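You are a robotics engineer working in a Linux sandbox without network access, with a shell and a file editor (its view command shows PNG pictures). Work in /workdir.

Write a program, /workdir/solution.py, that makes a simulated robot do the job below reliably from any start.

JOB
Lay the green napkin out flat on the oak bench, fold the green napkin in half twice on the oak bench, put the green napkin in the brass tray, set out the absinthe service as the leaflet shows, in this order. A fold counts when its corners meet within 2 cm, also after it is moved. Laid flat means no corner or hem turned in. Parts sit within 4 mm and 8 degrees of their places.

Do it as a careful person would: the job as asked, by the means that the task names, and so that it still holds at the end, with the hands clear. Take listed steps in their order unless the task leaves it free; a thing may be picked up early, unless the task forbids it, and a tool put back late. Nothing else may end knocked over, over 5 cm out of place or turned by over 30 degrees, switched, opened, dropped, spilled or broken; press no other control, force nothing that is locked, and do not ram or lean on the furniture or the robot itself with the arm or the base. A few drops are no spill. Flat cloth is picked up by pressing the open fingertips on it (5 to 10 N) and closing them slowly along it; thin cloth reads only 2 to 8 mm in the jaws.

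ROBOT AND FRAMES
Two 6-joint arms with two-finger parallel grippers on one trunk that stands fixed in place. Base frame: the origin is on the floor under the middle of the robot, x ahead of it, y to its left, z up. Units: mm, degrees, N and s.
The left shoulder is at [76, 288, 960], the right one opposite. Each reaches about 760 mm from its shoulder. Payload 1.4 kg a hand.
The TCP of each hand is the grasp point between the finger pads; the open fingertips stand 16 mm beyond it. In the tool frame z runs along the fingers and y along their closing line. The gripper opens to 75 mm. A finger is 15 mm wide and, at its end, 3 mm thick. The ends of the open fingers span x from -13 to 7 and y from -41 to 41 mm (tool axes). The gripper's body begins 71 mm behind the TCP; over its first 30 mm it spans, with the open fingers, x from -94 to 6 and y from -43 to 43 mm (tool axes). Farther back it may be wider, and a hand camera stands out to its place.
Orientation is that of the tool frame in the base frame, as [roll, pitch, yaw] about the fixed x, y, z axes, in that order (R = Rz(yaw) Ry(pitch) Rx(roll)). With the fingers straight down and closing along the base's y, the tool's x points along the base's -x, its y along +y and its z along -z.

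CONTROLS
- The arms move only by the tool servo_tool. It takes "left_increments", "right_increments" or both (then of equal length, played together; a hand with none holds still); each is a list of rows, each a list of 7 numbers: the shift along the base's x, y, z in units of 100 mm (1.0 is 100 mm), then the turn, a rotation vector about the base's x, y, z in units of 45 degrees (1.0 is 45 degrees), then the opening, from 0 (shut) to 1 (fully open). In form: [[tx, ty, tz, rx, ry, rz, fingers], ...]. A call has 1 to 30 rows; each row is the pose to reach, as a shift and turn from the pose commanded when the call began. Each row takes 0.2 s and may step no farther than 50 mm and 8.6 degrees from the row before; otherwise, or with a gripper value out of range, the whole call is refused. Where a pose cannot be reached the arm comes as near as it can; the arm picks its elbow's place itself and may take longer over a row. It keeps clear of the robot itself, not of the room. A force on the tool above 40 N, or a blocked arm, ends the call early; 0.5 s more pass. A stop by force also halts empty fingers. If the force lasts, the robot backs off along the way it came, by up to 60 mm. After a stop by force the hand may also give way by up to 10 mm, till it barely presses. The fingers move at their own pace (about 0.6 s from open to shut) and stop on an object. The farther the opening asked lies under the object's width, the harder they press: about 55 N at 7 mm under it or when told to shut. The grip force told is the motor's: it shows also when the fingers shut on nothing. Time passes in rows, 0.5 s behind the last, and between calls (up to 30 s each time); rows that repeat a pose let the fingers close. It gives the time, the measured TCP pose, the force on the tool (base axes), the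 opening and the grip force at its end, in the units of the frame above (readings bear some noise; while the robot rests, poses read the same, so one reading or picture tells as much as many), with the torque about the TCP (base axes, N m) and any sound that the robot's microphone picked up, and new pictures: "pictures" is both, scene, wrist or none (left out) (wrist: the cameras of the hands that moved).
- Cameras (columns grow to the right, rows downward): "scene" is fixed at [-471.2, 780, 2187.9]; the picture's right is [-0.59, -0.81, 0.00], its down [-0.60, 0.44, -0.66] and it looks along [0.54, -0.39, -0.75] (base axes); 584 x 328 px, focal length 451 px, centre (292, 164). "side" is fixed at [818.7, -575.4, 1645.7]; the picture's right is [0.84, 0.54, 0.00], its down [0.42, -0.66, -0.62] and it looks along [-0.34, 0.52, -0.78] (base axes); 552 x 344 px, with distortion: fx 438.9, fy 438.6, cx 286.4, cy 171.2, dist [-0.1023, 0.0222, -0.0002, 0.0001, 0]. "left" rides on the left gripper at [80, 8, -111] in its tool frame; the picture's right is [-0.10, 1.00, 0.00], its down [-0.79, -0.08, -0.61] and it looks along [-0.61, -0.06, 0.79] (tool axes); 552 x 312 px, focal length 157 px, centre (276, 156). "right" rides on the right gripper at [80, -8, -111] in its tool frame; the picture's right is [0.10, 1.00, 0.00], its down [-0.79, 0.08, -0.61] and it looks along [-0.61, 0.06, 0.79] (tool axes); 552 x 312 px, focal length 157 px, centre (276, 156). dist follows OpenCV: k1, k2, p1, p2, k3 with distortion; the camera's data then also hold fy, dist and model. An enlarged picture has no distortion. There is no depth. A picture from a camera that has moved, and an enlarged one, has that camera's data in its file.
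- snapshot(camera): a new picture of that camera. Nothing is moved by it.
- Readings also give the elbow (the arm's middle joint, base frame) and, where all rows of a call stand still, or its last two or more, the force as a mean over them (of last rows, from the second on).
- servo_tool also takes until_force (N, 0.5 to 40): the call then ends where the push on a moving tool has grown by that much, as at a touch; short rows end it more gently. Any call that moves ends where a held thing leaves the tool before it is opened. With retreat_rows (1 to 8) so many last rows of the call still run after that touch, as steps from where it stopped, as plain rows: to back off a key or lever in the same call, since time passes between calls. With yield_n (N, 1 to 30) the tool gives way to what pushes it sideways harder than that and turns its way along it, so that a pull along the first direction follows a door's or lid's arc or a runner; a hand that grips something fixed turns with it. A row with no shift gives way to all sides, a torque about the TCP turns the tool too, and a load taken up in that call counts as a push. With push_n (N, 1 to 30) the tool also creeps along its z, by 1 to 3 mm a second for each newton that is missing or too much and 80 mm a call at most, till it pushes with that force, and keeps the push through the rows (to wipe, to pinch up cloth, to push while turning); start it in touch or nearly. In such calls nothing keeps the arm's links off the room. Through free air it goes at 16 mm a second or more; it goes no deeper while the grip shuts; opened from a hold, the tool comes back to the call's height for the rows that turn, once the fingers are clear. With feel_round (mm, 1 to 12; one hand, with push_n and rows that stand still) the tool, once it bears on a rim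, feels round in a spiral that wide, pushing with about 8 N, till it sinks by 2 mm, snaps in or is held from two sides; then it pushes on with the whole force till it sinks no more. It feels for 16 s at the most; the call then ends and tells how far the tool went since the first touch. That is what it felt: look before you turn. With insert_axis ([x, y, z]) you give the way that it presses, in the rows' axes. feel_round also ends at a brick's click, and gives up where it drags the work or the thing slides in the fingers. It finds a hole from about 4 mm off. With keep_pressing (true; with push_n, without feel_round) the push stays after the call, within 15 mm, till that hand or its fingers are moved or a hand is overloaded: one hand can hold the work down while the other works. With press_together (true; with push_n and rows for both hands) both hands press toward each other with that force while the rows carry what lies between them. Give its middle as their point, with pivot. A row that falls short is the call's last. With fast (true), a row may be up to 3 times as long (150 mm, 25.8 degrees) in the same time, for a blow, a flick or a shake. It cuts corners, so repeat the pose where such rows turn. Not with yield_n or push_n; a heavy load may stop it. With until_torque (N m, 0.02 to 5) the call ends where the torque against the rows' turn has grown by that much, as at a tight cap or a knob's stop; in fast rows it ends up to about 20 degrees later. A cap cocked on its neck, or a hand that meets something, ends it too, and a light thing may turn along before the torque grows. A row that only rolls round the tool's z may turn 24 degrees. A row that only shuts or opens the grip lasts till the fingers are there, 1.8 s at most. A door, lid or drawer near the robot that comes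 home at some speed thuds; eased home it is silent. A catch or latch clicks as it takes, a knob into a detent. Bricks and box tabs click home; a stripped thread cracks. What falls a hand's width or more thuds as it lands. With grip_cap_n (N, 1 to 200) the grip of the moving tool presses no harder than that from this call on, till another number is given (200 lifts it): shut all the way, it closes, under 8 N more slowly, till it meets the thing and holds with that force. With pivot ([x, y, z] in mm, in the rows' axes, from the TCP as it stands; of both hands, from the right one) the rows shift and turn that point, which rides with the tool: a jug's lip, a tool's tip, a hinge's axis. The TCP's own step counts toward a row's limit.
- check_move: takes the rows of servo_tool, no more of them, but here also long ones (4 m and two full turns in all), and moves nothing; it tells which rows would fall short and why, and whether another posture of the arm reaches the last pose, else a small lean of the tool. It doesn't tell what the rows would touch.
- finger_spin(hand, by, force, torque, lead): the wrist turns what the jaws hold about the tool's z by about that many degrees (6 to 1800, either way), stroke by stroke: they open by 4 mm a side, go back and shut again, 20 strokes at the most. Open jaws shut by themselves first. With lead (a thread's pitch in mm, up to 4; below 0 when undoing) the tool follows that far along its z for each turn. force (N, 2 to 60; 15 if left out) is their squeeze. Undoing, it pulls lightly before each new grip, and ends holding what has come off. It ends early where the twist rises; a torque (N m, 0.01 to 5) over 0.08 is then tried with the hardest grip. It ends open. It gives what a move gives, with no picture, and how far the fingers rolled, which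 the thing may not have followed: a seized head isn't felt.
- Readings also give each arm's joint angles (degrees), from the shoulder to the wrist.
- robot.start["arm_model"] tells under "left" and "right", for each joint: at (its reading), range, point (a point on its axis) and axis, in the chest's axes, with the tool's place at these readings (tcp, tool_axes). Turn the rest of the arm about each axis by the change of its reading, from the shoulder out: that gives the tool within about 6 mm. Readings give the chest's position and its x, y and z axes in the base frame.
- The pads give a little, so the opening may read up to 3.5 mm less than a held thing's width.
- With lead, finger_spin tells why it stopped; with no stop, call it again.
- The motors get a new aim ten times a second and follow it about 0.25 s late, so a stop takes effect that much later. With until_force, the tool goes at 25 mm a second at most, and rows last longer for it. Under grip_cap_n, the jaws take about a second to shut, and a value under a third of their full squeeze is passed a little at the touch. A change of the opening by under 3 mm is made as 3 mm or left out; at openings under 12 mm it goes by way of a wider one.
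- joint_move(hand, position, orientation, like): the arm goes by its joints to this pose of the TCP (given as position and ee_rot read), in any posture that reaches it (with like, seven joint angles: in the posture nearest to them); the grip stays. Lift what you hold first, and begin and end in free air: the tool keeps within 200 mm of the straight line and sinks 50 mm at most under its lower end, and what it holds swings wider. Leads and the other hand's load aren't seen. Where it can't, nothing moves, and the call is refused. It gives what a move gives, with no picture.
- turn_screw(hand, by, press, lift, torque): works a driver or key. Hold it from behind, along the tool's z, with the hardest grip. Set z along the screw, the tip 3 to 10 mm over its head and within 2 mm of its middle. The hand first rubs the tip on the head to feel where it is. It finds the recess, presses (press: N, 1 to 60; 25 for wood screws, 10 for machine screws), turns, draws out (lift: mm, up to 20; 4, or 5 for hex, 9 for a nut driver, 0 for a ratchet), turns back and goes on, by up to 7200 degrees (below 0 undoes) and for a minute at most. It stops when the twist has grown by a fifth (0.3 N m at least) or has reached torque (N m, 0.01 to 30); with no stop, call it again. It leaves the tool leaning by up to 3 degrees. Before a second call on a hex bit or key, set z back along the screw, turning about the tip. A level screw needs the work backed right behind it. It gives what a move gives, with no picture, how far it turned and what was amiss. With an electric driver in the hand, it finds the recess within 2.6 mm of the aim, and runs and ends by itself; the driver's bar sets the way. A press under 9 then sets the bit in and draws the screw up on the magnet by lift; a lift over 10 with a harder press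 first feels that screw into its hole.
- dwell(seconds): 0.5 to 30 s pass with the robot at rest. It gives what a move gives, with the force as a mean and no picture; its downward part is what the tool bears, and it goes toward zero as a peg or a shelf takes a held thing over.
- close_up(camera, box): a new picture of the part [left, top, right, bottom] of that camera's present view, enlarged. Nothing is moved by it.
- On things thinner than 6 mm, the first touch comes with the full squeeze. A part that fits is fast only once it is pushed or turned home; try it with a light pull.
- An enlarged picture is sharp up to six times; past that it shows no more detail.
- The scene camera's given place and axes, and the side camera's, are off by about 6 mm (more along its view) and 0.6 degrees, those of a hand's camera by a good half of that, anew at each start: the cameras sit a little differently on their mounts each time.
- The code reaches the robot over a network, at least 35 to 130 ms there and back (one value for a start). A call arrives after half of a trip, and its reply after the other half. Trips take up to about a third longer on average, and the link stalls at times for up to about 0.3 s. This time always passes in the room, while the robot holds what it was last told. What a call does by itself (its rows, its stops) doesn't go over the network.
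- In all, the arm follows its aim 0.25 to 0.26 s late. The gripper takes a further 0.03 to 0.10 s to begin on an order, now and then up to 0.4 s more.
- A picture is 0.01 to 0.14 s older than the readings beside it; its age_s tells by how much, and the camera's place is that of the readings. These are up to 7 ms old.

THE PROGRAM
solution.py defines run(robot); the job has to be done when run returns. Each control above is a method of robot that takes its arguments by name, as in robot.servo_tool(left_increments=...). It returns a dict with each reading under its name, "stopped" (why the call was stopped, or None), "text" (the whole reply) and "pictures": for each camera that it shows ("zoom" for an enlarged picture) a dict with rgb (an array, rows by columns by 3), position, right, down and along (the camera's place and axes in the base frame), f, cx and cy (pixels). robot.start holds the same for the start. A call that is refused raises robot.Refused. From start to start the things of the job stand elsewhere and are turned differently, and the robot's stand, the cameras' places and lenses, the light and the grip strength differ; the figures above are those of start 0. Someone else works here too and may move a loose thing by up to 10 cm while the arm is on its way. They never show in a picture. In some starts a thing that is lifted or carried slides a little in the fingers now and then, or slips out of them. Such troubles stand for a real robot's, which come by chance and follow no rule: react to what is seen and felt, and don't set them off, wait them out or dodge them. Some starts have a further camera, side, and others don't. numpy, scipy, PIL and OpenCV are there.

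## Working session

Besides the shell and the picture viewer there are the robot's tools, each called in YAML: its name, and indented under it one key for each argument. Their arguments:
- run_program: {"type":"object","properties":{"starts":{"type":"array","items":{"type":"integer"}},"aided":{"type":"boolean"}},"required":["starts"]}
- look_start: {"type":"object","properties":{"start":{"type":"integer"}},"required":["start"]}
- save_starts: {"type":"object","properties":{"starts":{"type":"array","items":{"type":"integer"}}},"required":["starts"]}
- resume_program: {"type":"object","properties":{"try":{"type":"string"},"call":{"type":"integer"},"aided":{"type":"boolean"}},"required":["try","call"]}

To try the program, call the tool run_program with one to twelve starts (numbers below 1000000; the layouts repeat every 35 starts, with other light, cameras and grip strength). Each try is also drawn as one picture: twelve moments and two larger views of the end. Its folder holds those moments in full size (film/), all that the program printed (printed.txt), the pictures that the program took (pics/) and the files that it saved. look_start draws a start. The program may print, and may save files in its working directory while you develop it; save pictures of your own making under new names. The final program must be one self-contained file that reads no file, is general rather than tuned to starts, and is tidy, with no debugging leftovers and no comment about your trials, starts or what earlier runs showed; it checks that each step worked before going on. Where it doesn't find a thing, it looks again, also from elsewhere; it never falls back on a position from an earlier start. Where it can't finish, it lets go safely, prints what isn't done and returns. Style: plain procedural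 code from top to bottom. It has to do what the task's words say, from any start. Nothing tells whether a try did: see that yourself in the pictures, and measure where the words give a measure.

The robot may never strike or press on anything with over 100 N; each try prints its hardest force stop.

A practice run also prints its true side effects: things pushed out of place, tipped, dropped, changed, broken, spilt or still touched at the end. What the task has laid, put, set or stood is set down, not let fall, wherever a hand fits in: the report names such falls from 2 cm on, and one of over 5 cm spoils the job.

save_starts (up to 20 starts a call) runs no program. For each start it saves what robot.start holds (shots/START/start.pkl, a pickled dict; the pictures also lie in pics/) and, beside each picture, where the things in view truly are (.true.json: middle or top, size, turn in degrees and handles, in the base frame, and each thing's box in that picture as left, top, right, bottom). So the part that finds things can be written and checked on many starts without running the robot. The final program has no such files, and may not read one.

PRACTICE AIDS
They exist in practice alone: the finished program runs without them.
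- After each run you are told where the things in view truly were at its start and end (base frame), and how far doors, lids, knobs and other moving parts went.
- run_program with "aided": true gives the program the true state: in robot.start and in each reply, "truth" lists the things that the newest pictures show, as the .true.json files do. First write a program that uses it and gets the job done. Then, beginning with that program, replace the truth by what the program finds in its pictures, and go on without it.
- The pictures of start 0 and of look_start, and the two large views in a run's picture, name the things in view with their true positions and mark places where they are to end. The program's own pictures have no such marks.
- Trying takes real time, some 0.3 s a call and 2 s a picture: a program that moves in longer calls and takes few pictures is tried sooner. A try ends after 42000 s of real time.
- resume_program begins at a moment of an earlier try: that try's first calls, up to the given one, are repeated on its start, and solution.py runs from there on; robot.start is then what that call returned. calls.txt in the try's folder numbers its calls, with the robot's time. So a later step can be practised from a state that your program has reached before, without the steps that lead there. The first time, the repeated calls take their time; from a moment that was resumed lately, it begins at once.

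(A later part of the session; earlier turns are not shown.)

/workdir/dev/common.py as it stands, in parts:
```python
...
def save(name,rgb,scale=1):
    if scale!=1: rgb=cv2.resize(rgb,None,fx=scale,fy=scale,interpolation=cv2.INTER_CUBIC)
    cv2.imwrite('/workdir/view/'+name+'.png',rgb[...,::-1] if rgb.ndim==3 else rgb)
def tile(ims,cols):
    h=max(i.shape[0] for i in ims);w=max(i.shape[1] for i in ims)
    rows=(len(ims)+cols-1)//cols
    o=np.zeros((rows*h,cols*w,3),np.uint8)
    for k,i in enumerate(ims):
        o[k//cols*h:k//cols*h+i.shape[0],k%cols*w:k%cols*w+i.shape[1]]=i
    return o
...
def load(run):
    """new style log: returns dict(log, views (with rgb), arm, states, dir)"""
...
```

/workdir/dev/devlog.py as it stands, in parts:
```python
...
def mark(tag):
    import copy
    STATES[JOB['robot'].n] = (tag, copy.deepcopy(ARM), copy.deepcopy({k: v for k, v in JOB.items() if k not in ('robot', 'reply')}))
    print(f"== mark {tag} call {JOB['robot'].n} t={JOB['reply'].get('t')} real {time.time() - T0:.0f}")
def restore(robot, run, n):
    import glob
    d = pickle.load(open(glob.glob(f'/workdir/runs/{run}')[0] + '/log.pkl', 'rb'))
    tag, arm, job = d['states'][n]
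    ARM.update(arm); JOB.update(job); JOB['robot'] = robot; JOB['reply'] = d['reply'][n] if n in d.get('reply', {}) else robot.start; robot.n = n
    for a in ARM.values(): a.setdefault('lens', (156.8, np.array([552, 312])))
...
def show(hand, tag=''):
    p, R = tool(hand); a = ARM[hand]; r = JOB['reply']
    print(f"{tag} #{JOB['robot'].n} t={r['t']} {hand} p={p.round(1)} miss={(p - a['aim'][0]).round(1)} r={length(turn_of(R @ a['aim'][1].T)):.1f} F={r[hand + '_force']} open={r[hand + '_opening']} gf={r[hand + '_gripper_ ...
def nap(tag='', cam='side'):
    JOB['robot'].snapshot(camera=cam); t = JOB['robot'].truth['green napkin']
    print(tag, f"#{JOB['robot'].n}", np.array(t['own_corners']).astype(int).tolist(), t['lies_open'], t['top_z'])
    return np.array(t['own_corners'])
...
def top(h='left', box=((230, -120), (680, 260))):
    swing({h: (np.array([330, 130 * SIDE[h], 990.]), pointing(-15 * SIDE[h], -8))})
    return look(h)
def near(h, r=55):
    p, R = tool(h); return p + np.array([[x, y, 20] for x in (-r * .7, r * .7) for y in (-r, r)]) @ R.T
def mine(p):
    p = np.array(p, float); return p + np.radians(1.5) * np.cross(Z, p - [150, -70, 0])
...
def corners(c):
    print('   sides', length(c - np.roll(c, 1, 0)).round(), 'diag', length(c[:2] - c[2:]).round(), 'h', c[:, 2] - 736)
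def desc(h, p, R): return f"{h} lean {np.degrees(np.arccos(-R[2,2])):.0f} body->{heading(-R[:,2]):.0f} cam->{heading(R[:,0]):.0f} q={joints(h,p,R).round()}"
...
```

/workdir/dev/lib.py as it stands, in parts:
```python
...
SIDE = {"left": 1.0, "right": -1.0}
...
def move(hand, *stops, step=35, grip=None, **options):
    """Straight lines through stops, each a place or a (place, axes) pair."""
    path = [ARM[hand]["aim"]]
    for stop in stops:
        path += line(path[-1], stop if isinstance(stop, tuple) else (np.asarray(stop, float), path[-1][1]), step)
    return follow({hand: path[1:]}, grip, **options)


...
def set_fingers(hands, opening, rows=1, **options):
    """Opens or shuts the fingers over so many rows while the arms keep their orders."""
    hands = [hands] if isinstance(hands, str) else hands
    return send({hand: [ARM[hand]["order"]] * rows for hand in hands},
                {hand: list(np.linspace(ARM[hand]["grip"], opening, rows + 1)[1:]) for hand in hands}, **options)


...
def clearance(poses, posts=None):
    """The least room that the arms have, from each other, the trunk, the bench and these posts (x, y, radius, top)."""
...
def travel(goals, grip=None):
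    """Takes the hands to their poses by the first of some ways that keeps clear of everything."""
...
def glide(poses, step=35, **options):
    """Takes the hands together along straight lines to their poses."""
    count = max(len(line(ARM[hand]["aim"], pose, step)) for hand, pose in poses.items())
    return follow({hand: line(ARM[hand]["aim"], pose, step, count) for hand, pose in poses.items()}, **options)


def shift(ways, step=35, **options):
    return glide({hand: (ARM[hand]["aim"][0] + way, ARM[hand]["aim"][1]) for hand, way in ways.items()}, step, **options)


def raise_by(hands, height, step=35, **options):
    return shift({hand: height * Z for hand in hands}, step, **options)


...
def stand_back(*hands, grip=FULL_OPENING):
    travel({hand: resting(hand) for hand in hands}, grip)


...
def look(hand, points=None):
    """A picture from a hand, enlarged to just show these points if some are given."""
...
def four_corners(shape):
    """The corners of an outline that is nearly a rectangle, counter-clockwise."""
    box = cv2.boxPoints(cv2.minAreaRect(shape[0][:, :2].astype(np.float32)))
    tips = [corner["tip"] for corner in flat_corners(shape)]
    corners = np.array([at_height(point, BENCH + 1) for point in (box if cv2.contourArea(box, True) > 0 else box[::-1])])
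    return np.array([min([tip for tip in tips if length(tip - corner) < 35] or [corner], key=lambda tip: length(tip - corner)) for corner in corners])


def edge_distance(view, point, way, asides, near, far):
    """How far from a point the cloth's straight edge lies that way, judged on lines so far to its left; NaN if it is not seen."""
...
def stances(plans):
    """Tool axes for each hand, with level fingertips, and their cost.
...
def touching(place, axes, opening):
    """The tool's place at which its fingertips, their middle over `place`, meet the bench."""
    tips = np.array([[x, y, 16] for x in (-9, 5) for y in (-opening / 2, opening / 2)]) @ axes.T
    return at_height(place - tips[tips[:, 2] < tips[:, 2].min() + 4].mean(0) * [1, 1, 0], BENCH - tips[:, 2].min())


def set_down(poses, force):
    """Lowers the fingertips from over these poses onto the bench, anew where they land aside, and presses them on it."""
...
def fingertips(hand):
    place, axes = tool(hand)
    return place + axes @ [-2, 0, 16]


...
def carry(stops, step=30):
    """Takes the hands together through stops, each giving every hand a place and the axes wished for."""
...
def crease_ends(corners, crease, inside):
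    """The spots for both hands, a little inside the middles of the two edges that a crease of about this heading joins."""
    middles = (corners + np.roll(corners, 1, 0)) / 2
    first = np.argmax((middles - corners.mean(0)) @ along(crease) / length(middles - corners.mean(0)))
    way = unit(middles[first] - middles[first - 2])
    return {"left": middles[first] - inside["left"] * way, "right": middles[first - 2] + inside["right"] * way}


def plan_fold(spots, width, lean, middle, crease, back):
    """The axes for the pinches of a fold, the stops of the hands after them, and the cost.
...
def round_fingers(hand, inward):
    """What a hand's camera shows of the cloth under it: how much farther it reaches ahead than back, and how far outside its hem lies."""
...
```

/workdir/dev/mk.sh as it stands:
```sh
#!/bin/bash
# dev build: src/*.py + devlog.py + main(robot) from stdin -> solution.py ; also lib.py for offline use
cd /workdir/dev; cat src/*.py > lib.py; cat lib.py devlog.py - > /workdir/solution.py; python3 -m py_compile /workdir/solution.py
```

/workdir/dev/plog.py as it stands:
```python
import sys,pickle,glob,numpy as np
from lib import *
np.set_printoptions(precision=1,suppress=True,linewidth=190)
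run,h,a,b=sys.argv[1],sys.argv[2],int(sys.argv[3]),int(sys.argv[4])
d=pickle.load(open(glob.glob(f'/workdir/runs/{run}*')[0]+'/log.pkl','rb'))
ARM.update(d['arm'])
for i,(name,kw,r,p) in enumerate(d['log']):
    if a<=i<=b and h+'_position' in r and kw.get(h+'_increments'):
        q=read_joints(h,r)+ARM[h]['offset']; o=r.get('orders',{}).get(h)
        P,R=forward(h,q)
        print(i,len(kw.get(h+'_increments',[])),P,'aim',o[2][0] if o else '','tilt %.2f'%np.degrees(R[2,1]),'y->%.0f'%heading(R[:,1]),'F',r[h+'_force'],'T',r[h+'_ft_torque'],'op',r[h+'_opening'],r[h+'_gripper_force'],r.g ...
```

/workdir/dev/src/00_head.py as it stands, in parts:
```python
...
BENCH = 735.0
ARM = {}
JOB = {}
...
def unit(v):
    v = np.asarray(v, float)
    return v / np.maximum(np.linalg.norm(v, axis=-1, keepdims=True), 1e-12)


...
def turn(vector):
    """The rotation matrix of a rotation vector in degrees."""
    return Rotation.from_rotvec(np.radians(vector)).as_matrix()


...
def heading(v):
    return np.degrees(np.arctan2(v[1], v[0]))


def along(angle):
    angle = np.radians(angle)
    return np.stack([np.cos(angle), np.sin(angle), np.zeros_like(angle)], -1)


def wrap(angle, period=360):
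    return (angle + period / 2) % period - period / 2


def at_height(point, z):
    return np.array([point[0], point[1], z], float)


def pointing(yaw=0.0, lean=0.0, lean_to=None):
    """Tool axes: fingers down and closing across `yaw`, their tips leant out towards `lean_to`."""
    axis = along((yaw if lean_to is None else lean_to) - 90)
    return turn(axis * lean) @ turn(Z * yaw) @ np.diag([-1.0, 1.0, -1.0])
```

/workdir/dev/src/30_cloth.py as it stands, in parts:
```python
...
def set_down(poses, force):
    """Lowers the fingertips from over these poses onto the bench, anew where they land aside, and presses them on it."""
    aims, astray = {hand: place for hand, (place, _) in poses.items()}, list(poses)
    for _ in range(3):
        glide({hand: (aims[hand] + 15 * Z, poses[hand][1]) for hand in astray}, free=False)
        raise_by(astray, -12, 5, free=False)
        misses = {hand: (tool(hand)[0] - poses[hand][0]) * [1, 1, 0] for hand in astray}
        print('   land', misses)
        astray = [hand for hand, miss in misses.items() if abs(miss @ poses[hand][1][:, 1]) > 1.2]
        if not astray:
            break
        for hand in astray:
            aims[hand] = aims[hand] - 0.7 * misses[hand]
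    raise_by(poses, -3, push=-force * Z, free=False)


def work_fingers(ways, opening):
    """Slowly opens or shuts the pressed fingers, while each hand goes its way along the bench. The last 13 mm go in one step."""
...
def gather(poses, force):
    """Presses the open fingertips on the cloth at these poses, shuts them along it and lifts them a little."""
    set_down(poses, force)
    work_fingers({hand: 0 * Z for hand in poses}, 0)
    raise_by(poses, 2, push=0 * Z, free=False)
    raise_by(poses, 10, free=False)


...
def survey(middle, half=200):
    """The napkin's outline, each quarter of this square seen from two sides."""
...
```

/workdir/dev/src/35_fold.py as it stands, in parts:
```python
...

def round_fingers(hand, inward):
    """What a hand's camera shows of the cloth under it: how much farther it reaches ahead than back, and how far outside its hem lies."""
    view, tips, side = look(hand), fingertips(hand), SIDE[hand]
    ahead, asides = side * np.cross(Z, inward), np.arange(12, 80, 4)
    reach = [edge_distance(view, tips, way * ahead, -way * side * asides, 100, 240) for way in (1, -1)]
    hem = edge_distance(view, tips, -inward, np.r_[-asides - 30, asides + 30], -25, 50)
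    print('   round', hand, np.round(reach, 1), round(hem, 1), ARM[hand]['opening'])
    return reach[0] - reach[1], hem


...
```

View /workdir/view/z.png

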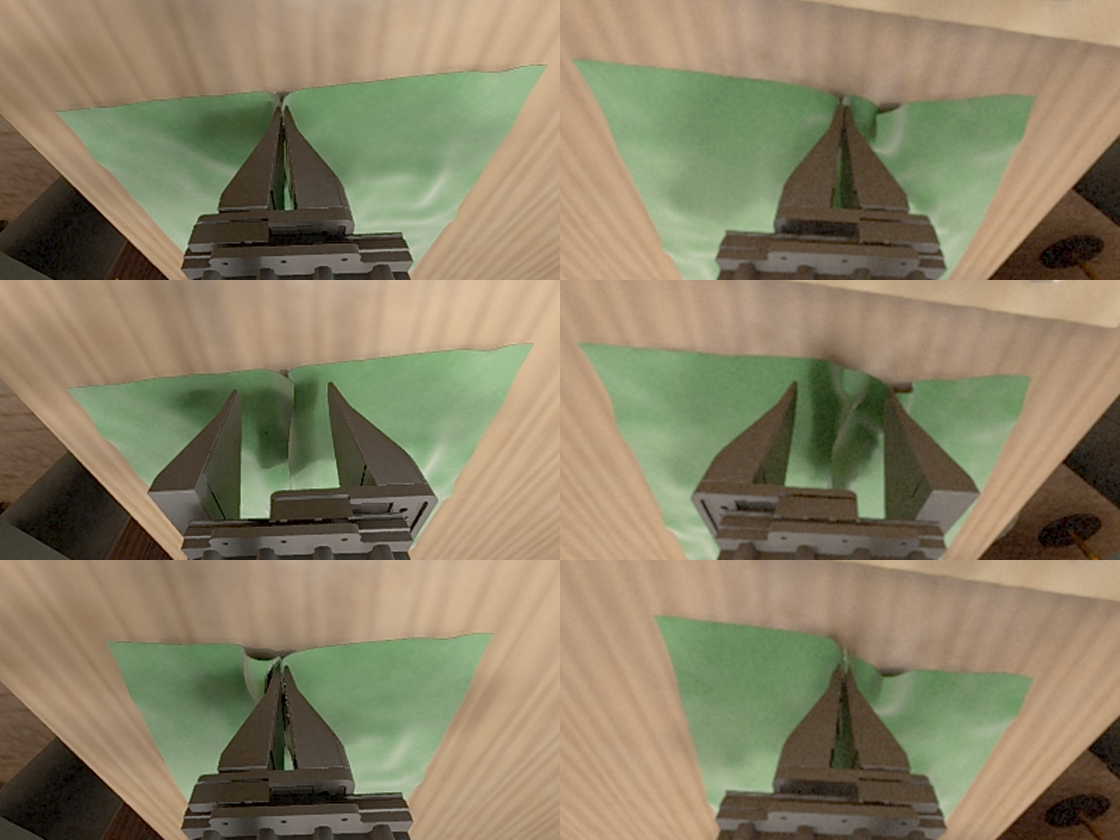

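```bash
cd /workdir/dev; cat > film.py <<'E'
import sys
from common import *
run,cam,cols,sc=sys.argv[1],sys.argv[2],int(sys.argv[3]),float(sys.argv[4]);sl=sys.argv[5] if len(sys.argv)>5 else ':'
box=eval(sys.argv[6]) if len(sys.argv)>6 else (0,0,9999,9999)
fs=eval("sorted(glob.glob(f'/workdir/runs/{run}*/pics/*{cam}.png'),key=lambda f:int(os.path.basename(f).split('_')[0]))["+sl+"]")
print([os.path.basename(f)[:-4] for f in fs])
ims=[cv2.imread(f)[...,::-1][box[1]:box[3],box[0]:box[2]] for f in fs]
save('z',tile([cv2.resize(np.clip(255*(im/255.)**0.6,0,255).astype(np.uint8),None,fx=sc,fy=sc,interpolation=cv2.INTER_CUBIC if sc>1 else cv2.INTER_AREA) for im in ims],cols))
E
./mk.sh <<'E'
def main(robot):
    restore(robot, '048_start0', 166)
    c = np.array([k['tip'] if isinstance(k, dict) else k for k in JOB['cs']]); c = c[np.argsort([heading(p - c.mean(0)) for p in c])]
    mid = np.array([410, 118, 736.]); inside = dict(left=15, right=15); width = 50
    spots = crease_ends(c, 90, inside); spots = {h: p + 4 * X for h, p in spots.items()}
    axes, stops, cost = plan_fold(spots, width, dict(left=0, right=0), mid, 138, 1)
    across = unit(spots["left"] - spots["right"]); inward = {hand: -side * across for hand, side in SIDE.items()}
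    poses = {hand: (touching(spots[hand], axes[hand], width), axes[hand]) for hand in SIDE}
    travel({hand: (place + 100 * Z, axes) for hand, (place, axes) in poses.items()}, grip=width)
    set_down(poses, 2.5); mark('pressed')
    def both():
        for h in SIDE: round_fingers(h, inward[h]); look(h, near(h, 45))
    both()
    for w in (44, 38, 32, 26, 20, 14, 0):
        set_fingers(list(SIDE), w, rows=2 if w else 1); both()
    raise_by(poses, 2, push=0 * Z, free=False); raise_by(poses, 10, free=False); both(); nap()
E
```

```text
(no output)
```

resume_program:
  try: "048_start0"
  call: 166
  aided: true

```text
start 0: the program ran to its end; ended at 431 s after 50 calls; force stops 0; side effects: guest napkin is still touched; picture: runs/059_start0/film.png
truly, at the start (base frame, mm): green napkin middle [499.0, 104.0, 758.0], its own corners [[436.0, 115.0, 736.0], [488.0, -4.0, 736.0], [492.0, 109.0, 806.0], [510.0, 226.0, 736.0]], 18% lying open; oak bench top [587.0, 220.0, 735.0], turned -90.0 degrees; linen tray top [439.0, 413.0, 739.0], turned -93.0 degrees; walnut serving plank middle [515.0, -259.0, 766.0], turned -91.0 degrees; reservoir glass middle [247.0, -173.0, 789.0], turned 176.0 degrees; small carafe middle [411.0, -188.0, 800.0], turned -63.0 degrees; absinthe miniature middle [394.0, -285.0, 784.0], turned -148.0 degrees; dripper bowl middle [282.0, -248.0, 756.0], turned -173.0 degrees; absinthe sugar cube middle [304.0, -149.0, 752.0], turned -151.0 degrees; carafe stopper middle [294.0, -391.0, 759.0], turned 71.0 degrees; stirrer middle [369.0, -371.0, 803.0], turned -91.0 degrees; absinthe board middle [401.0, -258.0, 753.0], turned -91.0 degrees; brass tray middle [439.0, 413.0, 746.0], turned -93.0 degrees
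truly, at the end (base frame, mm): green napkin middle [402.0, 108.0, 737.0], its own corners [[235.0, 296.0, 736.0], [233.0, -77.0, 736.0], [565.0, -75.0, 738.0], [568.0, 295.0, 736.0]], 89% lying open; oak bench top [587.0, 220.0, 735.0], turned -90.0 degrees; linen tray top [399.0, 484.0, 739.0], turned -95.0 degrees; walnut serving plank middle [515.0, -259.0, 766.0], turned -91.0 degrees; reservoir glass middle [247.0, -173.0, 789.0], turned 176.0 degrees; small carafe middle [411.0, -188.0, 800.0], turned -63.0 degrees; absinthe miniature middle [394.0, -285.0, 784.0], turned -148.0 degrees; dripper bowl middle [282.0, -248.0, 756.0], turned -173.0 degrees; absinthe sugar cube middle [304.0, -149.0, 752.0], turned -151.0 degrees; carafe stopper middle [294.0, -391.0, 759.0], turned 71.0 degrees; stirrer middle [369.0, -371.0, 803.0], turned -91.0 degrees; absinthe board middle [401.0, -258.0, 753.0], turned -91.0 degrees; brass tray middle [399.0, 484.0, 746.0], turned -95.0 degrees; small wooden bin middle [753.0, -331.0, 772.0], turned -85.0 degrees
   land {'left': array([-0.68,  1.17,  0.  ]), 'right': array([0.17, 0.12, 0.  ])}
== mark pressed call 170 t=411.4 real 23
   round left [184.5 185.8] 17.9 50.2
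   round right [174.7 189.4] 17.9 50.2
   round left [182.5 185.9] 18.5 43.3
   round right [172.6 187.3] 18.4 43.3
   round left [180.5 184.2] 18.9 37.6
   round right [170.5 184.5] 18.8 37.6
   round left [177.5 180.4] 19.3 30.8
   round right [167.8 182. ] 19.2 30.8
   round left [175.  177.6] 19.3 25.1
   round right [165.2 179.5] 19.4 25.3
   round left [172.  175.1] 19.5 19.4
   round right [162.2 178. ] 19.1 19.6
   round left [169.5 172.7] 19.7 13.9
   round right [159.8 175.5] 18.8 14.1
   round left [168.5 166.1] 19.9 1.8
   round right [152.6 181.8] 19.7 1.8
   round left [172.  166.7] 18.5 1.8
   round right [154.  181.2] 18.0 1.8
 #216 [[235, 296, 736], [233, -77, 736], [565, -75, 738], [568, 295, 736]] 0.89 760.0
```

```bash
cd /workdir/dev
./mk.sh <<'E'
def main(robot):
    restore(robot, '059_start0', 170)
    inward = dict(left=-Y, right=Y)
    def both(tag):
        print(tag)
        for h in SIDE: round_fingers(h, inward[h]); look(h, near(h, 45))
    set_fingers(list(SIDE), 14, rows=9); both('14')
    raise_by(SIDE, 2, push=0 * Z, free=False); raise_by(SIDE, 3, free=False); both('up')
    for h in SIDE: show(h)
    set_fingers(list(SIDE), 0, grip_cap_n=6); both('shut')
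    for h in SIDE: show(h)
    set_fingers(list(SIDE), 0, grip_cap_n=25)
    raise_by(SIDE, 10, free=False); both('lifted'); nap()
    for h in SIDE: show(h)
E
```

```text
(no output)
```

resume_program:
  try: "059_start0"
  call: 170
  aided: true

```text
start 0: the program ran to its end; ended at 427 s after 23 calls; force stops 0; side effects: guest napkin is still touched; picture: runs/060_start0/film.png
truly, at the start (base frame, mm): green napkin middle [499.0, 104.0, 758.0], its own corners [[436.0, 115.0, 736.0], [488.0, -4.0, 736.0], [492.0, 109.0, 806.0], [510.0, 226.0, 736.0]], 18% lying open; oak bench top [587.0, 220.0, 735.0], turned -90.0 degrees; linen tray top [439.0, 413.0, 739.0], turned -93.0 degrees; walnut serving plank middle [515.0, -259.0, 766.0], turned -91.0 degrees; reservoir glass middle [247.0, -173.0, 789.0], turned 176.0 degrees; small carafe middle [411.0, -188.0, 800.0], turned -63.0 degrees; absinthe miniature middle [394.0, -285.0, 784.0], turned -148.0 degrees; dripper bowl middle [282.0, -248.0, 756.0], turned -173.0 degrees; absinthe sugar cube middle [304.0, -149.0, 752.0], turned -151.0 degrees; carafe stopper middle [294.0, -391.0, 759.0], turned 71.0 degrees; stirrer middle [369.0, -371.0, 803.0], turned -91.0 degrees; absinthe board middle [401.0, -258.0, 753.0], turned -91.0 degrees; brass tray middle [439.0, 413.0, 746.0], turned -93.0 degrees
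truly, at the end (base frame, mm): green napkin middle [401.0, 108.0, 738.0], its own corners [[228.0, 293.0, 736.0], [235.0, -80.0, 736.0], [564.0, -76.0, 738.0], [570.0, 294.0, 736.0]], 90% lying open; oak bench top [587.0, 220.0, 735.0], turned -90.0 degrees; linen tray top [399.0, 484.0, 739.0], turned -95.0 degrees; walnut serving plank middle [515.0, -259.0, 766.0], turned -91.0 degrees; reservoir glass middle [247.0, -173.0, 789.0], turned 176.0 degrees; small carafe middle [411.0, -188.0, 800.0], turned -63.0 degrees; absinthe miniature middle [394.0, -285.0, 784.0], turned -148.0 degrees; dripper bowl middle [282.0, -248.0, 756.0], turned -173.0 degrees; absinthe sugar cube middle [304.0, -149.0, 752.0], turned -151.0 degrees; carafe stopper middle [294.0, -391.0, 759.0], turned 71.0 degrees; stirrer middle [369.0, -371.0, 803.0], turned -91.0 degrees; absinthe board middle [401.0, -258.0, 753.0], turned -91.0 degrees; brass tray middle [399.0, 484.0, 746.0], turned -95.0 degrees; small wooden bin middle [753.0, -331.0, 772.0], turned -85.0 degrees
14
   round left [169.4 171.7] 20.2 13.2
   round right [158.5 174.6] 18.9 13.4
up
   round left [171.6 173.5] 19.5 13.0
   round right [160.3 178.2] 18.4 13.2
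 #181 t=420.2 left p=[396.4 285.8 756.2] miss=[-0.5 -0.3  0.2] r=0.3 F=[1.2, 0.9, -0.8] open=13.0 gf=0.1
 #181 t=420.2 right p=[409.8 -51.6 755.7] miss=[ 0.2  0.  -1.1] r=0.2 F=[0.0, -0.2, 0.8] open=13.2 gf=0.3
shut
   round left [174.  173.5] 18.5 2.2
   round right [152.1 177.9] 18.9 2.2
 #186 t=422.7 left p=[397.1 286.1 757. ] miss=[ 0.2 -0.   1. ] r=0.4 F=[-0.1, 0.4, -0.2] open=2.2 gf=7.9
 #186 t=422.7 right p=[409.9 -51.4 755.8] miss=[ 0.3  0.2 -1. ] r=0.2 F=[1.4, 0.6, 0.5] open=2.2 gf=7.9
lifted
   round left [174.  173.1] 17.7 2.0
   round right [152.  176.8] 17.6 2.0
 #193 [[228, 293, 736], [235, -80, 736], [564, -76, 738], [570, 294, 736]] 0.9 763.0
 #193 t=426.2 left p=[396.3 287.2 765.8] miss=[-0.5  1.  -0.2] r=0.2 F=[-0.4, 0.3, -0.9] open=2.0 gf=25.9
 #193 t=426.2 right p=[408.5 -53.6 764. ] miss=[-1.1 -2.1 -2.8] r=0.6 F=[-0.5, -0.2, -1.2] open=2.0 gf=28.1
```

```bash
cd /workdir/dev; python3 film.py 060_start0 zoom 4 0.55 ':'
```

```text
['211_zoom', '213_zoom', '217_zoom', '219_zoom', '223_zoom', '225_zoom', '229_zoom', '231_zoom']
```

View /workdir/view/z.png

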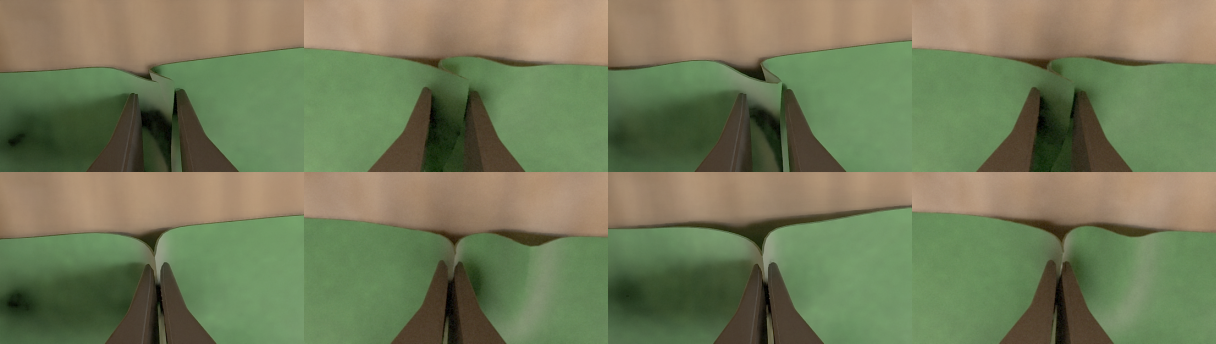

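```bash
cd /workdir/dev
python3 film.py 057_start0 zoom 3 0.7 '-22:-16'
```

```text
[]Traceback (most recent call last):
  File "/workdir/dev/film.py", line 8, in <module>
    save('z',tile([cv2.resize(np.clip(255*(im/255.)**0.6,0,255).astype(np.uint8),None,fx=sc,fy=sc,interpolation=cv2.INTER_CUBIC if sc>1 else cv2.INTER_AREA) for im in ims],cols))
             ~~~~^^^^^^^^^^^^^^^^^^^^^^^^^^^^^^^^^^^^^^^^^^^^^^^^^^^^^^^^^^^^^^^^^^^^^^^^^^^^^^^^^^^^^^^^^^^^^^^^^^^^^^^^^^^^^^^^^^^^^^^^^^^^^^^^^^^^^^^^^^^^^^^^^^^^^^^^^^^^^^^^
  File "/workdir/dev/common.py", line 12, in tile
    h=max(i.shape[0] for i in ims);w=max(i.shape[1] for i in ims)
ValueError: max() iterable argument is empty
```

View /workdir/view/z.png

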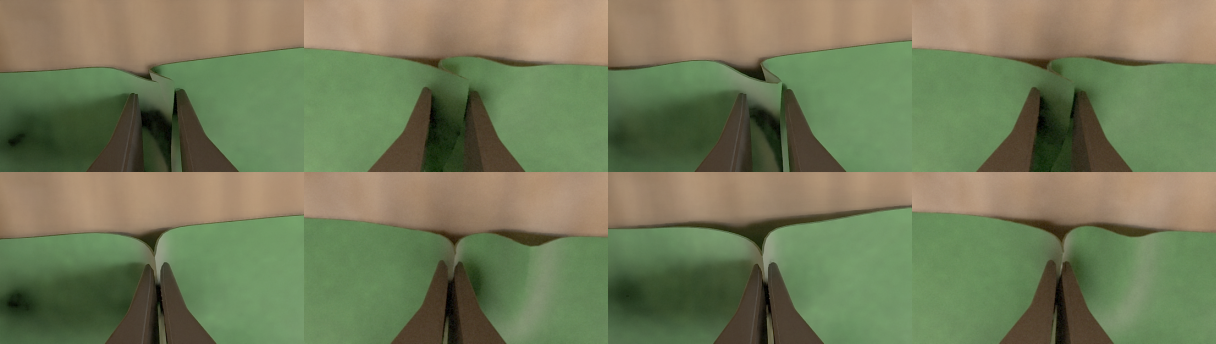

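```bash
cd /workdir/dev; ls ../runs/057_start0/pics/*.png | xargs -n1 basename | tr '\n' ' '; python3 - <<'E'
from common import *
L=load('057_start0'); print([(v['n'],v.get('file'),round(v['f'])) for v in L['views']])
save('z',tile([cv2.resize(v['rgb'],None,fx=.7,fy=.7) for v in L['views'][:6] if 'rgb' in v],3))
E
```

```text
204_zoom.png 217_side.png 219_side.png 223_side.png 227_zoom.png 229_zoom.png 231_zoom.png 233_zoom.png 235_zoom.png 238_zoom.png 241_zoom.png 243_zoom.png 245_zoom.png 247_zoom.png 252_zoom.png 254_zoom.png 256_zoom.png 258_zoom.png [(187, '227_zoom', 448), (189, '229_zoom', 442), (191, '231_zoom', 450), (193, '233_zoom', 470), (195, '235_zoom', 563), (197, '238_zoom', 376), (200, '241_zoom', 240), (202, '243_zoom', 247), (204, '245_zoom', 246), (206, '247_zoom', 273), (210, '252_zoom', 227), (212, '254_zoom', 245), (214, '256_zoom', 227), (216, '258_zoom', 157)]
```

View /workdir/view/z.png

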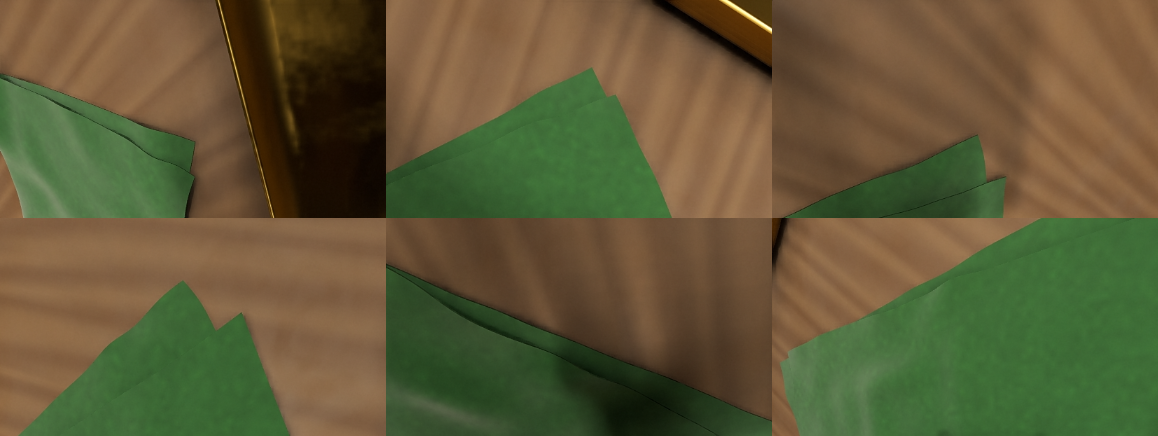

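```bash
cd /workdir/dev; ./mk.sh <<'E'
def main(robot):
    restore(robot, '057_start0', 216)
    def state(tag):
        t = nap(tag); u = unit(t[1] - t[0]) * [1, 1, 0]; n = np.cross(Z, u)
        print('   top-bottom (along, out):', [((t[a] - t[b]) @ np.array([u, n]).T).round() for a, b in ((3, 0), (2, 1))])
        return np.array([mine(p) for p in t]), u, n
    t, u, n = state('before')
    stand_back('right')
    for k in range(3):
        goal = t[[0, 1]] - 9 * n; top = t[[3, 2]]
        spin = wrap(heading(goal[1] - goal[0]) - heading(top[1] - top[0]))
        p = at_height(top.mean(0) - 45 * n, BENCH); q = goal.mean(0) + turn(spin * Z) @ (p - top.mean(0))
        print('drag', (q - p).round(1), round(spin, 1))
        R = stances({'left': (p, [heading(u)], 0, p, 0)})[0]['left']; P = touching(p, R, 74)
        travel({'left': (P + 60 * Z, R)}, 74)
        set_down({'left': (P, R)}, [2.5, 1.5, 4][k])
        move('left', (ARM['left']['aim'][0] + (q - p) * [1, 1, 0], turn(spin * Z) @ R), step=3, free=False); show('left')
        raise_by(['left'], 2, push=0 * Z, free=False); raise_by(['left'], 60)
        t, u, n = state('after'); mark('dragged')
E
```

```text
(no output)
```

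resume_program:
  try: "057_start0"
  call: 216
  aided: true

```text
start 0: the program ran to its end; ended at 568 s after 26 calls; force stops 0; side effects: none; picture: runs/061_start0/film.png
truly, at the start (base frame, mm): green napkin middle [499.0, 104.0, 758.0], its own corners [[436.0, 115.0, 736.0], [488.0, -4.0, 736.0], [492.0, 109.0, 806.0], [510.0, 226.0, 736.0]], 18% lying open; oak bench top [587.0, 220.0, 735.0], turned -90.0 degrees; linen tray top [439.0, 413.0, 739.0], turned -93.0 degrees; walnut serving plank middle [515.0, -259.0, 766.0], turned -91.0 degrees; reservoir glass middle [247.0, -173.0, 789.0], turned 176.0 degrees; small carafe middle [411.0, -188.0, 800.0], turned -63.0 degrees; absinthe miniature middle [394.0, -285.0, 784.0], turned -148.0 degrees; dripper bowl middle [282.0, -248.0, 756.0], turned -173.0 degrees; absinthe sugar cube middle [304.0, -149.0, 752.0], turned -151.0 degrees; carafe stopper middle [294.0, -391.0, 759.0], turned 71.0 degrees; stirrer middle [369.0, -371.0, 803.0], turned -91.0 degrees; absinthe board middle [401.0, -258.0, 753.0], turned -91.0 degrees; brass tray middle [439.0, 413.0, 746.0], turned -93.0 degrees
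truly, at the end (base frame, mm): green napkin middle [412.0, 141.0, 737.0], its own corners [[317.0, 329.0, 736.0], [614.0, 111.0, 736.0], [608.0, 77.0, 738.0], [333.0, 321.0, 737.0]], 52% lying open; oak bench top [587.0, 220.0, 735.0], turned -90.0 degrees; linen tray top [399.0, 484.0, 739.0], turned -95.0 degrees; walnut serving plank middle [515.0, -259.0, 766.0], turned -91.0 degrees; reservoir glass middle [247.0, -173.0, 789.0], turned 176.0 degrees; small carafe middle [411.0, -188.0, 800.0], turned -63.0 degrees; absinthe miniature middle [394.0, -285.0, 784.0], turned -148.0 degrees; dripper bowl middle [282.0, -248.0, 756.0], turned -173.0 degrees; absinthe sugar cube middle [304.0, -149.0, 752.0], turned -151.0 degrees; carafe stopper middle [294.0, -391.0, 759.0], turned 71.0 degrees; stirrer middle [369.0, -371.0, 803.0], turned -91.0 degrees; absinthe board middle [401.0, -258.0, 753.0], turned -91.0 degrees; brass tray middle [399.0, 484.0, 746.0], turned -95.0 degrees
before #217 [[336, 323, 736], [625, 88, 736], [616, 55, 738], [353, 315, 737]] 0.52 751.0
   top-bottom (along, out): [array([18.,  5.]), array([ 14., -31.])]
drag [-6.7 10.8 -1.5] 5.6
   land {'left': array([0.97, 1.28, 0.  ])}
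 #223 t=535.1 left p=[447.2 163.9 753.7] miss=[ 5.8 -4.2  2.7] r=1.6 F=[2.5, -0.4, 2.6] open=71.9 gf=0.1
after #226 [[335, 324, 736], [623, 91, 736], [615, 58, 738], [351, 315, 737]] 0.52 751.0
   top-bottom (along, out): [array([18.,  3.]), array([ 15., -31.])]
== mark dragged call 226 t=538.8 real 339
drag [-6.9 11.5 -1.5] 5.3
   land {'left': array([1.21, 0.1 , 0.  ])}
 #231 t=549.4 left p=[444.5 165.9 753.7] miss=[ 4.7 -4.2  2.7] r=1.4 F=[2.2, 0.1, 0.2] open=71.9 gf=0.1
after #234 [[325, 326, 736], [618, 102, 736], [612, 69, 738], [342, 318, 737]] 0.52 751.0
   top-bottom (along, out): [array([18.,  4.]), array([ 15., -30.])]
== mark dragged call 234 t=553.1 real 387
drag [-8.1 10.8 -1.5] 5.3
   land {'left': array([ 0.2 , -0.71,  0.  ])}
 #239 t=563.7 left p=[439.3 171.5 753.5] miss=[ 5.8 -4.1  2.5] r=1.7 F=[2.6, -1.5, 3.3] open=71.9 gf=0.0
after #242 [[317, 329, 736], [614, 111, 736], [608, 77, 738], [333, 321, 737]] 0.52 751.0
   top-bottom (along, out): [array([18.,  3.]), array([ 15., -31.])]
== mark dragged call 242 t=567.6 real 433
```

```bash
cd /workdir/dev
./mk.sh <<'E'
def main(robot):
    restore(robot, '050_start0', 203)
    c = four_corners(JOB['shape']); inside = dict(left=16, right=18); width = 70
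    spots = crease_ends(c, 48, inside)
    across = unit(spots["left"] - spots["right"]); inward = {hand: -side * across for hand, side in SIDE.items()}; ahead = np.cross(across, Z)
    axes = {'left': pointing(heading(across), 0), 'right': pointing(heading(across) + 180, -36)}
    print(*[desc(h, at_height(spots[h], 751), axes[h]) for h in axes], clearance({h: (at_height(spots[h], 751), axes[h]) for h in axes}))
    axes, stops, cost = plan_fold(spots, width, dict(left=0, right=0), np.array([400, 75, 736.]), 80, 1)
    print(cost, *[desc(h, at_height(spots[h], 751), axes[h]) for h in axes])
    poses = {hand: (touching(spots[hand], axes[hand], width), axes[hand]) for hand in SIDE}
    travel({hand: (place + 100 * Z, axes) for hand, (place, axes) in poses.items()}, grip=width)
    glide({hand: (place + 20 * Z, axes) for hand, (place, axes) in poses.items()})
    for hand in poses:
        excess, hem = round_fingers(hand, inward[hand])
        poses[hand] = touching(fingertips(hand) + np.nan_to_num(excess / 2) * ahead + np.nan_to_num(inside[hand] - hem) * inward[hand], axes[hand], width), axes[hand]
    set_down(poses, 9); mark('pressed')
    t0 = nap()
    def both(tag):
        t = nap(tag); print('   moved', ((t - t0) @ ahead).round(), [JOB['reply'][h + '_force'][2] for h in SIDE], [ARM[h]['opening'] for h in SIDE])
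        for h in SIDE: look(h, near(h, 50))
    for w, rows in ((50, 5), (30, 5), (16, 4)):
        set_fingers(list(SIDE), w, rows=rows); both(w)
    mark('gathered')
    raise_by(SIDE, 2, push=0 * Z, free=False); raise_by(SIDE, 3, free=False)
    set_fingers(list(SIDE), 0, grip_cap_n=6); set_fingers(list(SIDE), 0, grip_cap_n=25); both('shut')
    raise_by(SIDE, 10, free=False)
    carry(stops[:2], 20); nap('hang'); mark('hang')
E
```

```text
(no output)
```

resume_program:
  try: "050_start0"
  call: 203
  aided: true

```text
start 0: the program ran to its end; ended at 542 s after 34 calls; force stops 0; side effects: guest napkin is still touched; picture: runs/062_start0/film.png
truly, at the start (base frame, mm): green napkin middle [499.0, 104.0, 758.0], its own corners [[436.0, 115.0, 736.0], [488.0, -4.0, 736.0], [492.0, 109.0, 806.0], [510.0, 226.0, 736.0]], 18% lying open; oak bench top [587.0, 220.0, 735.0], turned -90.0 degrees; linen tray top [439.0, 413.0, 739.0], turned -93.0 degrees; walnut serving plank middle [515.0, -259.0, 766.0], turned -91.0 degrees; reservoir glass middle [247.0, -173.0, 789.0], turned 176.0 degrees; small carafe middle [411.0, -188.0, 800.0], turned -63.0 degrees; absinthe miniature middle [394.0, -285.0, 784.0], turned -148.0 degrees; dripper bowl middle [282.0, -248.0, 756.0], turned -173.0 degrees; absinthe sugar cube middle [304.0, -149.0, 752.0], turned -151.0 degrees; carafe stopper middle [294.0, -391.0, 759.0], turned 71.0 degrees; stirrer middle [369.0, -371.0, 803.0], turned -91.0 degrees; absinthe board middle [401.0, -258.0, 753.0], turned -91.0 degrees; brass tray middle [439.0, 413.0, 746.0], turned -93.0 degrees
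truly, at the end (base frame, mm): green napkin middle [528.0, 84.0, 828.0], its own corners [[545.0, 175.0, 756.0], [546.0, 140.0, 770.0], [547.0, 139.0, 766.0], [515.0, 134.0, 767.0]], 13% lying open; oak bench top [587.0, 220.0, 735.0], turned -90.0 degrees; linen tray top [399.0, 484.0, 739.0], turned -95.0 degrees; walnut serving plank middle [515.0, -259.0, 766.0], turned -91.0 degrees; reservoir glass middle [247.0, -173.0, 789.0], turned 176.0 degrees; small carafe middle [411.0, -188.0, 800.0], turned -63.0 degrees; absinthe miniature middle [394.0, -285.0, 784.0], turned -148.0 degrees; dripper bowl middle [282.0, -248.0, 756.0], turned -173.0 degrees; absinthe sugar cube middle [304.0, -149.0, 752.0], turned -151.0 degrees; carafe stopper middle [294.0, -391.0, 759.0], turned 71.0 degrees; stirrer middle [369.0, -371.0, 803.0], turned -91.0 degrees; absinthe board middle [401.0, -258.0, 753.0], turned -91.0 degrees; absinthe leaflet middle [847.0, 383.0, 868.0], turned -74.0 degrees; small wooden bin middle [753.0, -331.0, 772.0], turned -85.0 degrees; brass tray middle [399.0, 484.0, 746.0], turned -95.0 degrees
left lean 0 body->-180 cam->-133 q=[11. 55. 77. 48. 90. 58.] right lean 36 body->-133 cam->47 q=[  50.   45.  123.  -24.   92. -178.] 5.317144441393324
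18.0 left lean 0 body->-180 cam->47 q=[  21.   47.   92.   40.   90. -111.] right lean 36 body->-133 cam->-133 q=[ 50.  45. 103.  -4.  91.   2.]
   round left [189.7 188.9] 21.3 70.0
   round right [179.3 193. ] 8.1 70.0
   land {'left': array([-2.77,  0.1 ,  0.  ]), 'right': array([ 1.94, -0.19,  0.  ])}
   land {'left': array([-2.14,  0.71,  0.  ]), 'right': array([-2.48,  1.16,  0.  ])}
   land {'left': array([ 2.8 , -1.78,  0.  ]), 'right': array([-0.06, -0.1 ,  0.  ])}
== mark pressed call 214 t=518.6 real 70
 #215 [[358, 314, 736], [629, 57, 737], [628, 46, 737], [364, 310, 736]] 0.51 749.0
50 #217 [[368, 310, 736], [623, 64, 736], [621, 54, 737], [374, 305, 736]] 0.48 761.0
   moved [ 10.  -9. -11.  11.] [11.7, 12.4] [49.3, 48.6]
30 #221 [[371, 300, 736], [618, 77, 736], [617, 67, 737], [377, 296, 736]] 0.45 766.0
   moved [ 19. -22. -22.  19.] [12.0, 11.5] [29.5, 29.3]
16 #225 [[370, 294, 736], [616, 83, 736], [614, 77, 737], [378, 288, 737]] 0.44 766.0
   moved [ 22. -27. -31.  25.] [13.8, 11.5] [14.7, 17.6]
== mark gathered call 227 t=527.2 real 150
shut #232 [[370, 294, 736], [615, 92, 736], [614, 87, 737], [377, 287, 737]] 0.43 767.0
   moved [ 22. -34. -38.  25.] [1.0, 0.1] [3.1, 15.6]
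   carry cost 0.4
!! call 236 stopped in row 22 (right hand): the held thing left the tool; the commanded pose is now the measured one []
hang #237 [[545, 175, 756], [546, 140, 770], [547, 139, 766], [515, 134, 767]] 0.13 946.0
== mark hang call 237 t=542.1 real 253
```

```bash
cd /workdir/dev; python3 film.py 062_start0 zoom 4 0.55 '-8:'; cp ../view/z.png ../view/y.png; python3 plog.py 062_start0 right 10 40
```

```text
['261_zoom', '262_zoom', '266_zoom', '267_zoom', '270_zoom', '271_zoom', '277_zoom', '278_zoom']
10 8 [383.8  90.9 760.1] aim [383.   86.9 753.9] tilt 0.07 y->138 F [0.1, -0.2, 1.8] T [-0.01, 0.01, 0.0] op 70.0 0.0 
11 6 [383.7  89.9 757.6] aim [383.   86.9 750.9] tilt 0.11 y->137 F [-2.0, -4.1, 13.1] T [0.27, 0.23, 0.09] op 70.0 0.0 
13 8 [384.6  92.4 757.4] aim [383.   86.9 750.9] tilt 0.38 y->137 F [-2.8, -3.3, 12.4] T [0.02, -0.04, 0.02] op 48.6 0.9 
17 8 [388.4  90.6 757.6] aim [383.   86.9 750.9] tilt 0.25 y->136 F [-1.0, -2.4, 11.5] T [0.24, 0.1, -0.05] op 29.3 2.1 
21 7 [391.4  88.6 757.7] aim [383.   86.9 750.9] tilt 0.26 y->135 F [-1.8, -2.9, 11.5] T [0.31, 0.09, -0.05] op 17.6 12.0 
25 6 [392.   90.3 761.4] aim [383.   86.9 752.9] tilt 0.37 y->135 F [4.1, -0.6, 1.8] T [0.27, 0.32, -0.19] op 17.4 11.8 
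26 6 [391.9  90.4 762.6] aim [383.   86.9 755.9] tilt 0.30 y->135 F [3.3, 0.7, -0.7] T [0.17, 0.29, -0.18] op 17.4 10.4 
27 4 [391.4  90.8 762.8] aim [383.   86.9 755.9] tilt 0.30 y->136 F [3.1, 0.2, 0.3] T [0.26, 0.18, -0.14] op 17.6 10.3 
28 4 [391.4  90.7 762.8] aim [383.   86.9 755.9] tilt 0.20 y->136 F [1.9, -0.1, 0.1] T [0.28, 0.23, -0.15] op 15.6 23.9 
32 6 [390.7  90.4 770.8] aim [383.   86.9 765.9] tilt 0.27 y->136 F [2.6, -0.3, -1.2] T [0.22, 0.23, -0.24] op 15.6 24.3 
33 25 [505.3 -17.1 940.5] aim [500.8 -15.7 936. ] tilt -0.96 y->169 F [-0.2, 0.7, -0.4] T [0.0, -0.01, 0.0] op 0.0 0.1 stopped in row 22 (right hand): the held thing left the tool; the commanded pose is now the measured one
```

View /workdir/view/y.png

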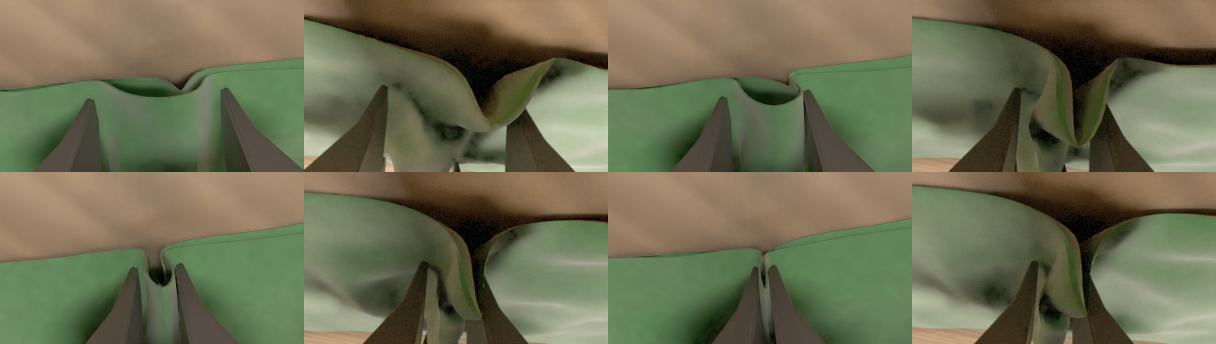

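```bash
cd /workdir/dev
python3 - <<'E'
p='src/30_cloth.py'; s=open(p).read()
s=s.replace('''    """Presses the open fingertips on the cloth at these poses, shuts them along it and lifts them a little."""
    set_down(poses, force)
    work_fingers({hand: 0 * Z for hand in poses}, 0)
    raise_by(poses, 2, push=0 * Z, free=False)
    raise_by(poses, 10, free=False)
''','''    """Presses the open fingertips on the cloth at these poses, draws it up between them, and grips it once they are off the bench."""
    set_down(poses, force)
    work_fingers({hand: 0 * Z for hand in poses}, 15)
    raise_by(poses, 2, push=0 * Z, free=False)
    raise_by(poses, 2, free=False)
    for cap in (6, 20, 200):
        set_fingers(list(poses), 0, grip_cap_n=cap)
    raise_by(poses, 8, free=False)
''')
s=s.replace("abs(miss @ poses[hand][1][:, 1]) > 1.2]","abs(miss @ poses[hand][1][:, 1]) > 2]")
open(p,'w').write(s)
p='src/35_fold.py'; s=open(p).read()
a=s.index('def round_fingers(')
s=s[:a]+'''def centred(hand, spot, inward, inside):
    """The spot, put right by what this hand's camera shows: midway between the cloth's ends and so far inside its edge."""
    view, ahead, asides = look(hand), np.cross(Z, inward), np.arange(40, 130, 4)
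    reach = [edge_distance(view, spot, way * ahead, -way * asides, 100, 240) for way in (1, -1)]
    edge = edge_distance(view, spot, -inward, np.r_[-asides, asides], -25, 50)
    print('   centred', hand, np.round(reach, 1), round(edge, 1))
    return spot + np.nan_to_num(reach[0] - reach[1]) / 2 * ahead + np.nan_to_num(inside - edge) * inward


def sharpen(hand, place, axes):
    """Presses a crease flat round this place on it."""
    for opening in (14, 44, 74):
        pose = touching(place, axes, opening), axes
        glide({hand: (pose[0] + 30 * Z, axes)}, grip=opening)
        glide({hand: (pose[0] + 2 * Z, axes)}, 6, free=False)
        raise_by([hand], -2, push=-8 * Z, free=False)
        raise_by([hand], 2, push=0 * Z, free=False)
        raise_by([hand], 28, free=False)


def fold(corners, line, layers, middle, crease, back):
    """Folds the cloth by lifting it on its middle line of about that heading and laying it over. Tells whether both hands had hold of it."""
    inside, width, force = dict(left=16, right=16), (50, 70)[layers - 1], (4, 9)[layers - 1]
    spots = crease_ends(corners, line, inside)
    axes, stops, cost = plan_fold(spots, width, dict(left=0, right=0), middle, crease, back)
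    print('   fold', round(cost), *[desc(h, at_height(spots[h], 751), axes[h]) for h in axes])
    across = unit(spots["left"] - spots["right"])
    travel({hand: (touching(spots[hand], axes[hand], width) + 70 * Z, axes[hand]) for hand in SIDE}, grip=width)
    spots = {hand: centred(hand, spots[hand], -side * across, inside[hand]) for hand, side in SIDE.items()}
    if layers == 2:
        sharpen("right", spots["right"] - 9 * across, axes["right"]); look('right', near('right', 60)); nap('sharp')
        glide({"right": (touching(spots["right"], axes["right"], width) + 70 * Z, axes["right"])}, grip=width); mark('sharp')
        spots = {hand: centred(hand, spots[hand], -side * across, inside[hand]) for hand, side in SIDE.items()}
    gather({hand: (touching(spots[hand], axes[hand], width), axes[hand]) for hand in SIDE}, force)
    nap('pinched'); mark('pinched')
    for h in SIDE: look(h, near(h, 50)); show(h)
    if not all(map(holds, SIDE)):
        return False
    carry(stops[:2], 20); nap('hang'); mark('hang')
    carry(stops[2:], 20); nap('down'); mark('down')
    shift({hand: 6 * Z for hand in SIDE}, grip=54, free=False)
    shift({hand: 35 * Z - 40 * back * along(crease - 90) for hand in SIDE}, 12, free=False)
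    raise_by(SIDE, 80)
    return True
'''
open(p,'w').write(s)
E
./mk.sh <<'E'
def main(robot):
    restore(robot, '050_start0', 203)
    mid = np.array([400, 75, 736.])
    assert fold(four_corners(JOB['shape']), 48, 2, mid, 80, 1)
    corners(nap('quarter')); JOB['shape'] = survey(mid, 130); mark('quarter')
E
```

```text
(no output)
```

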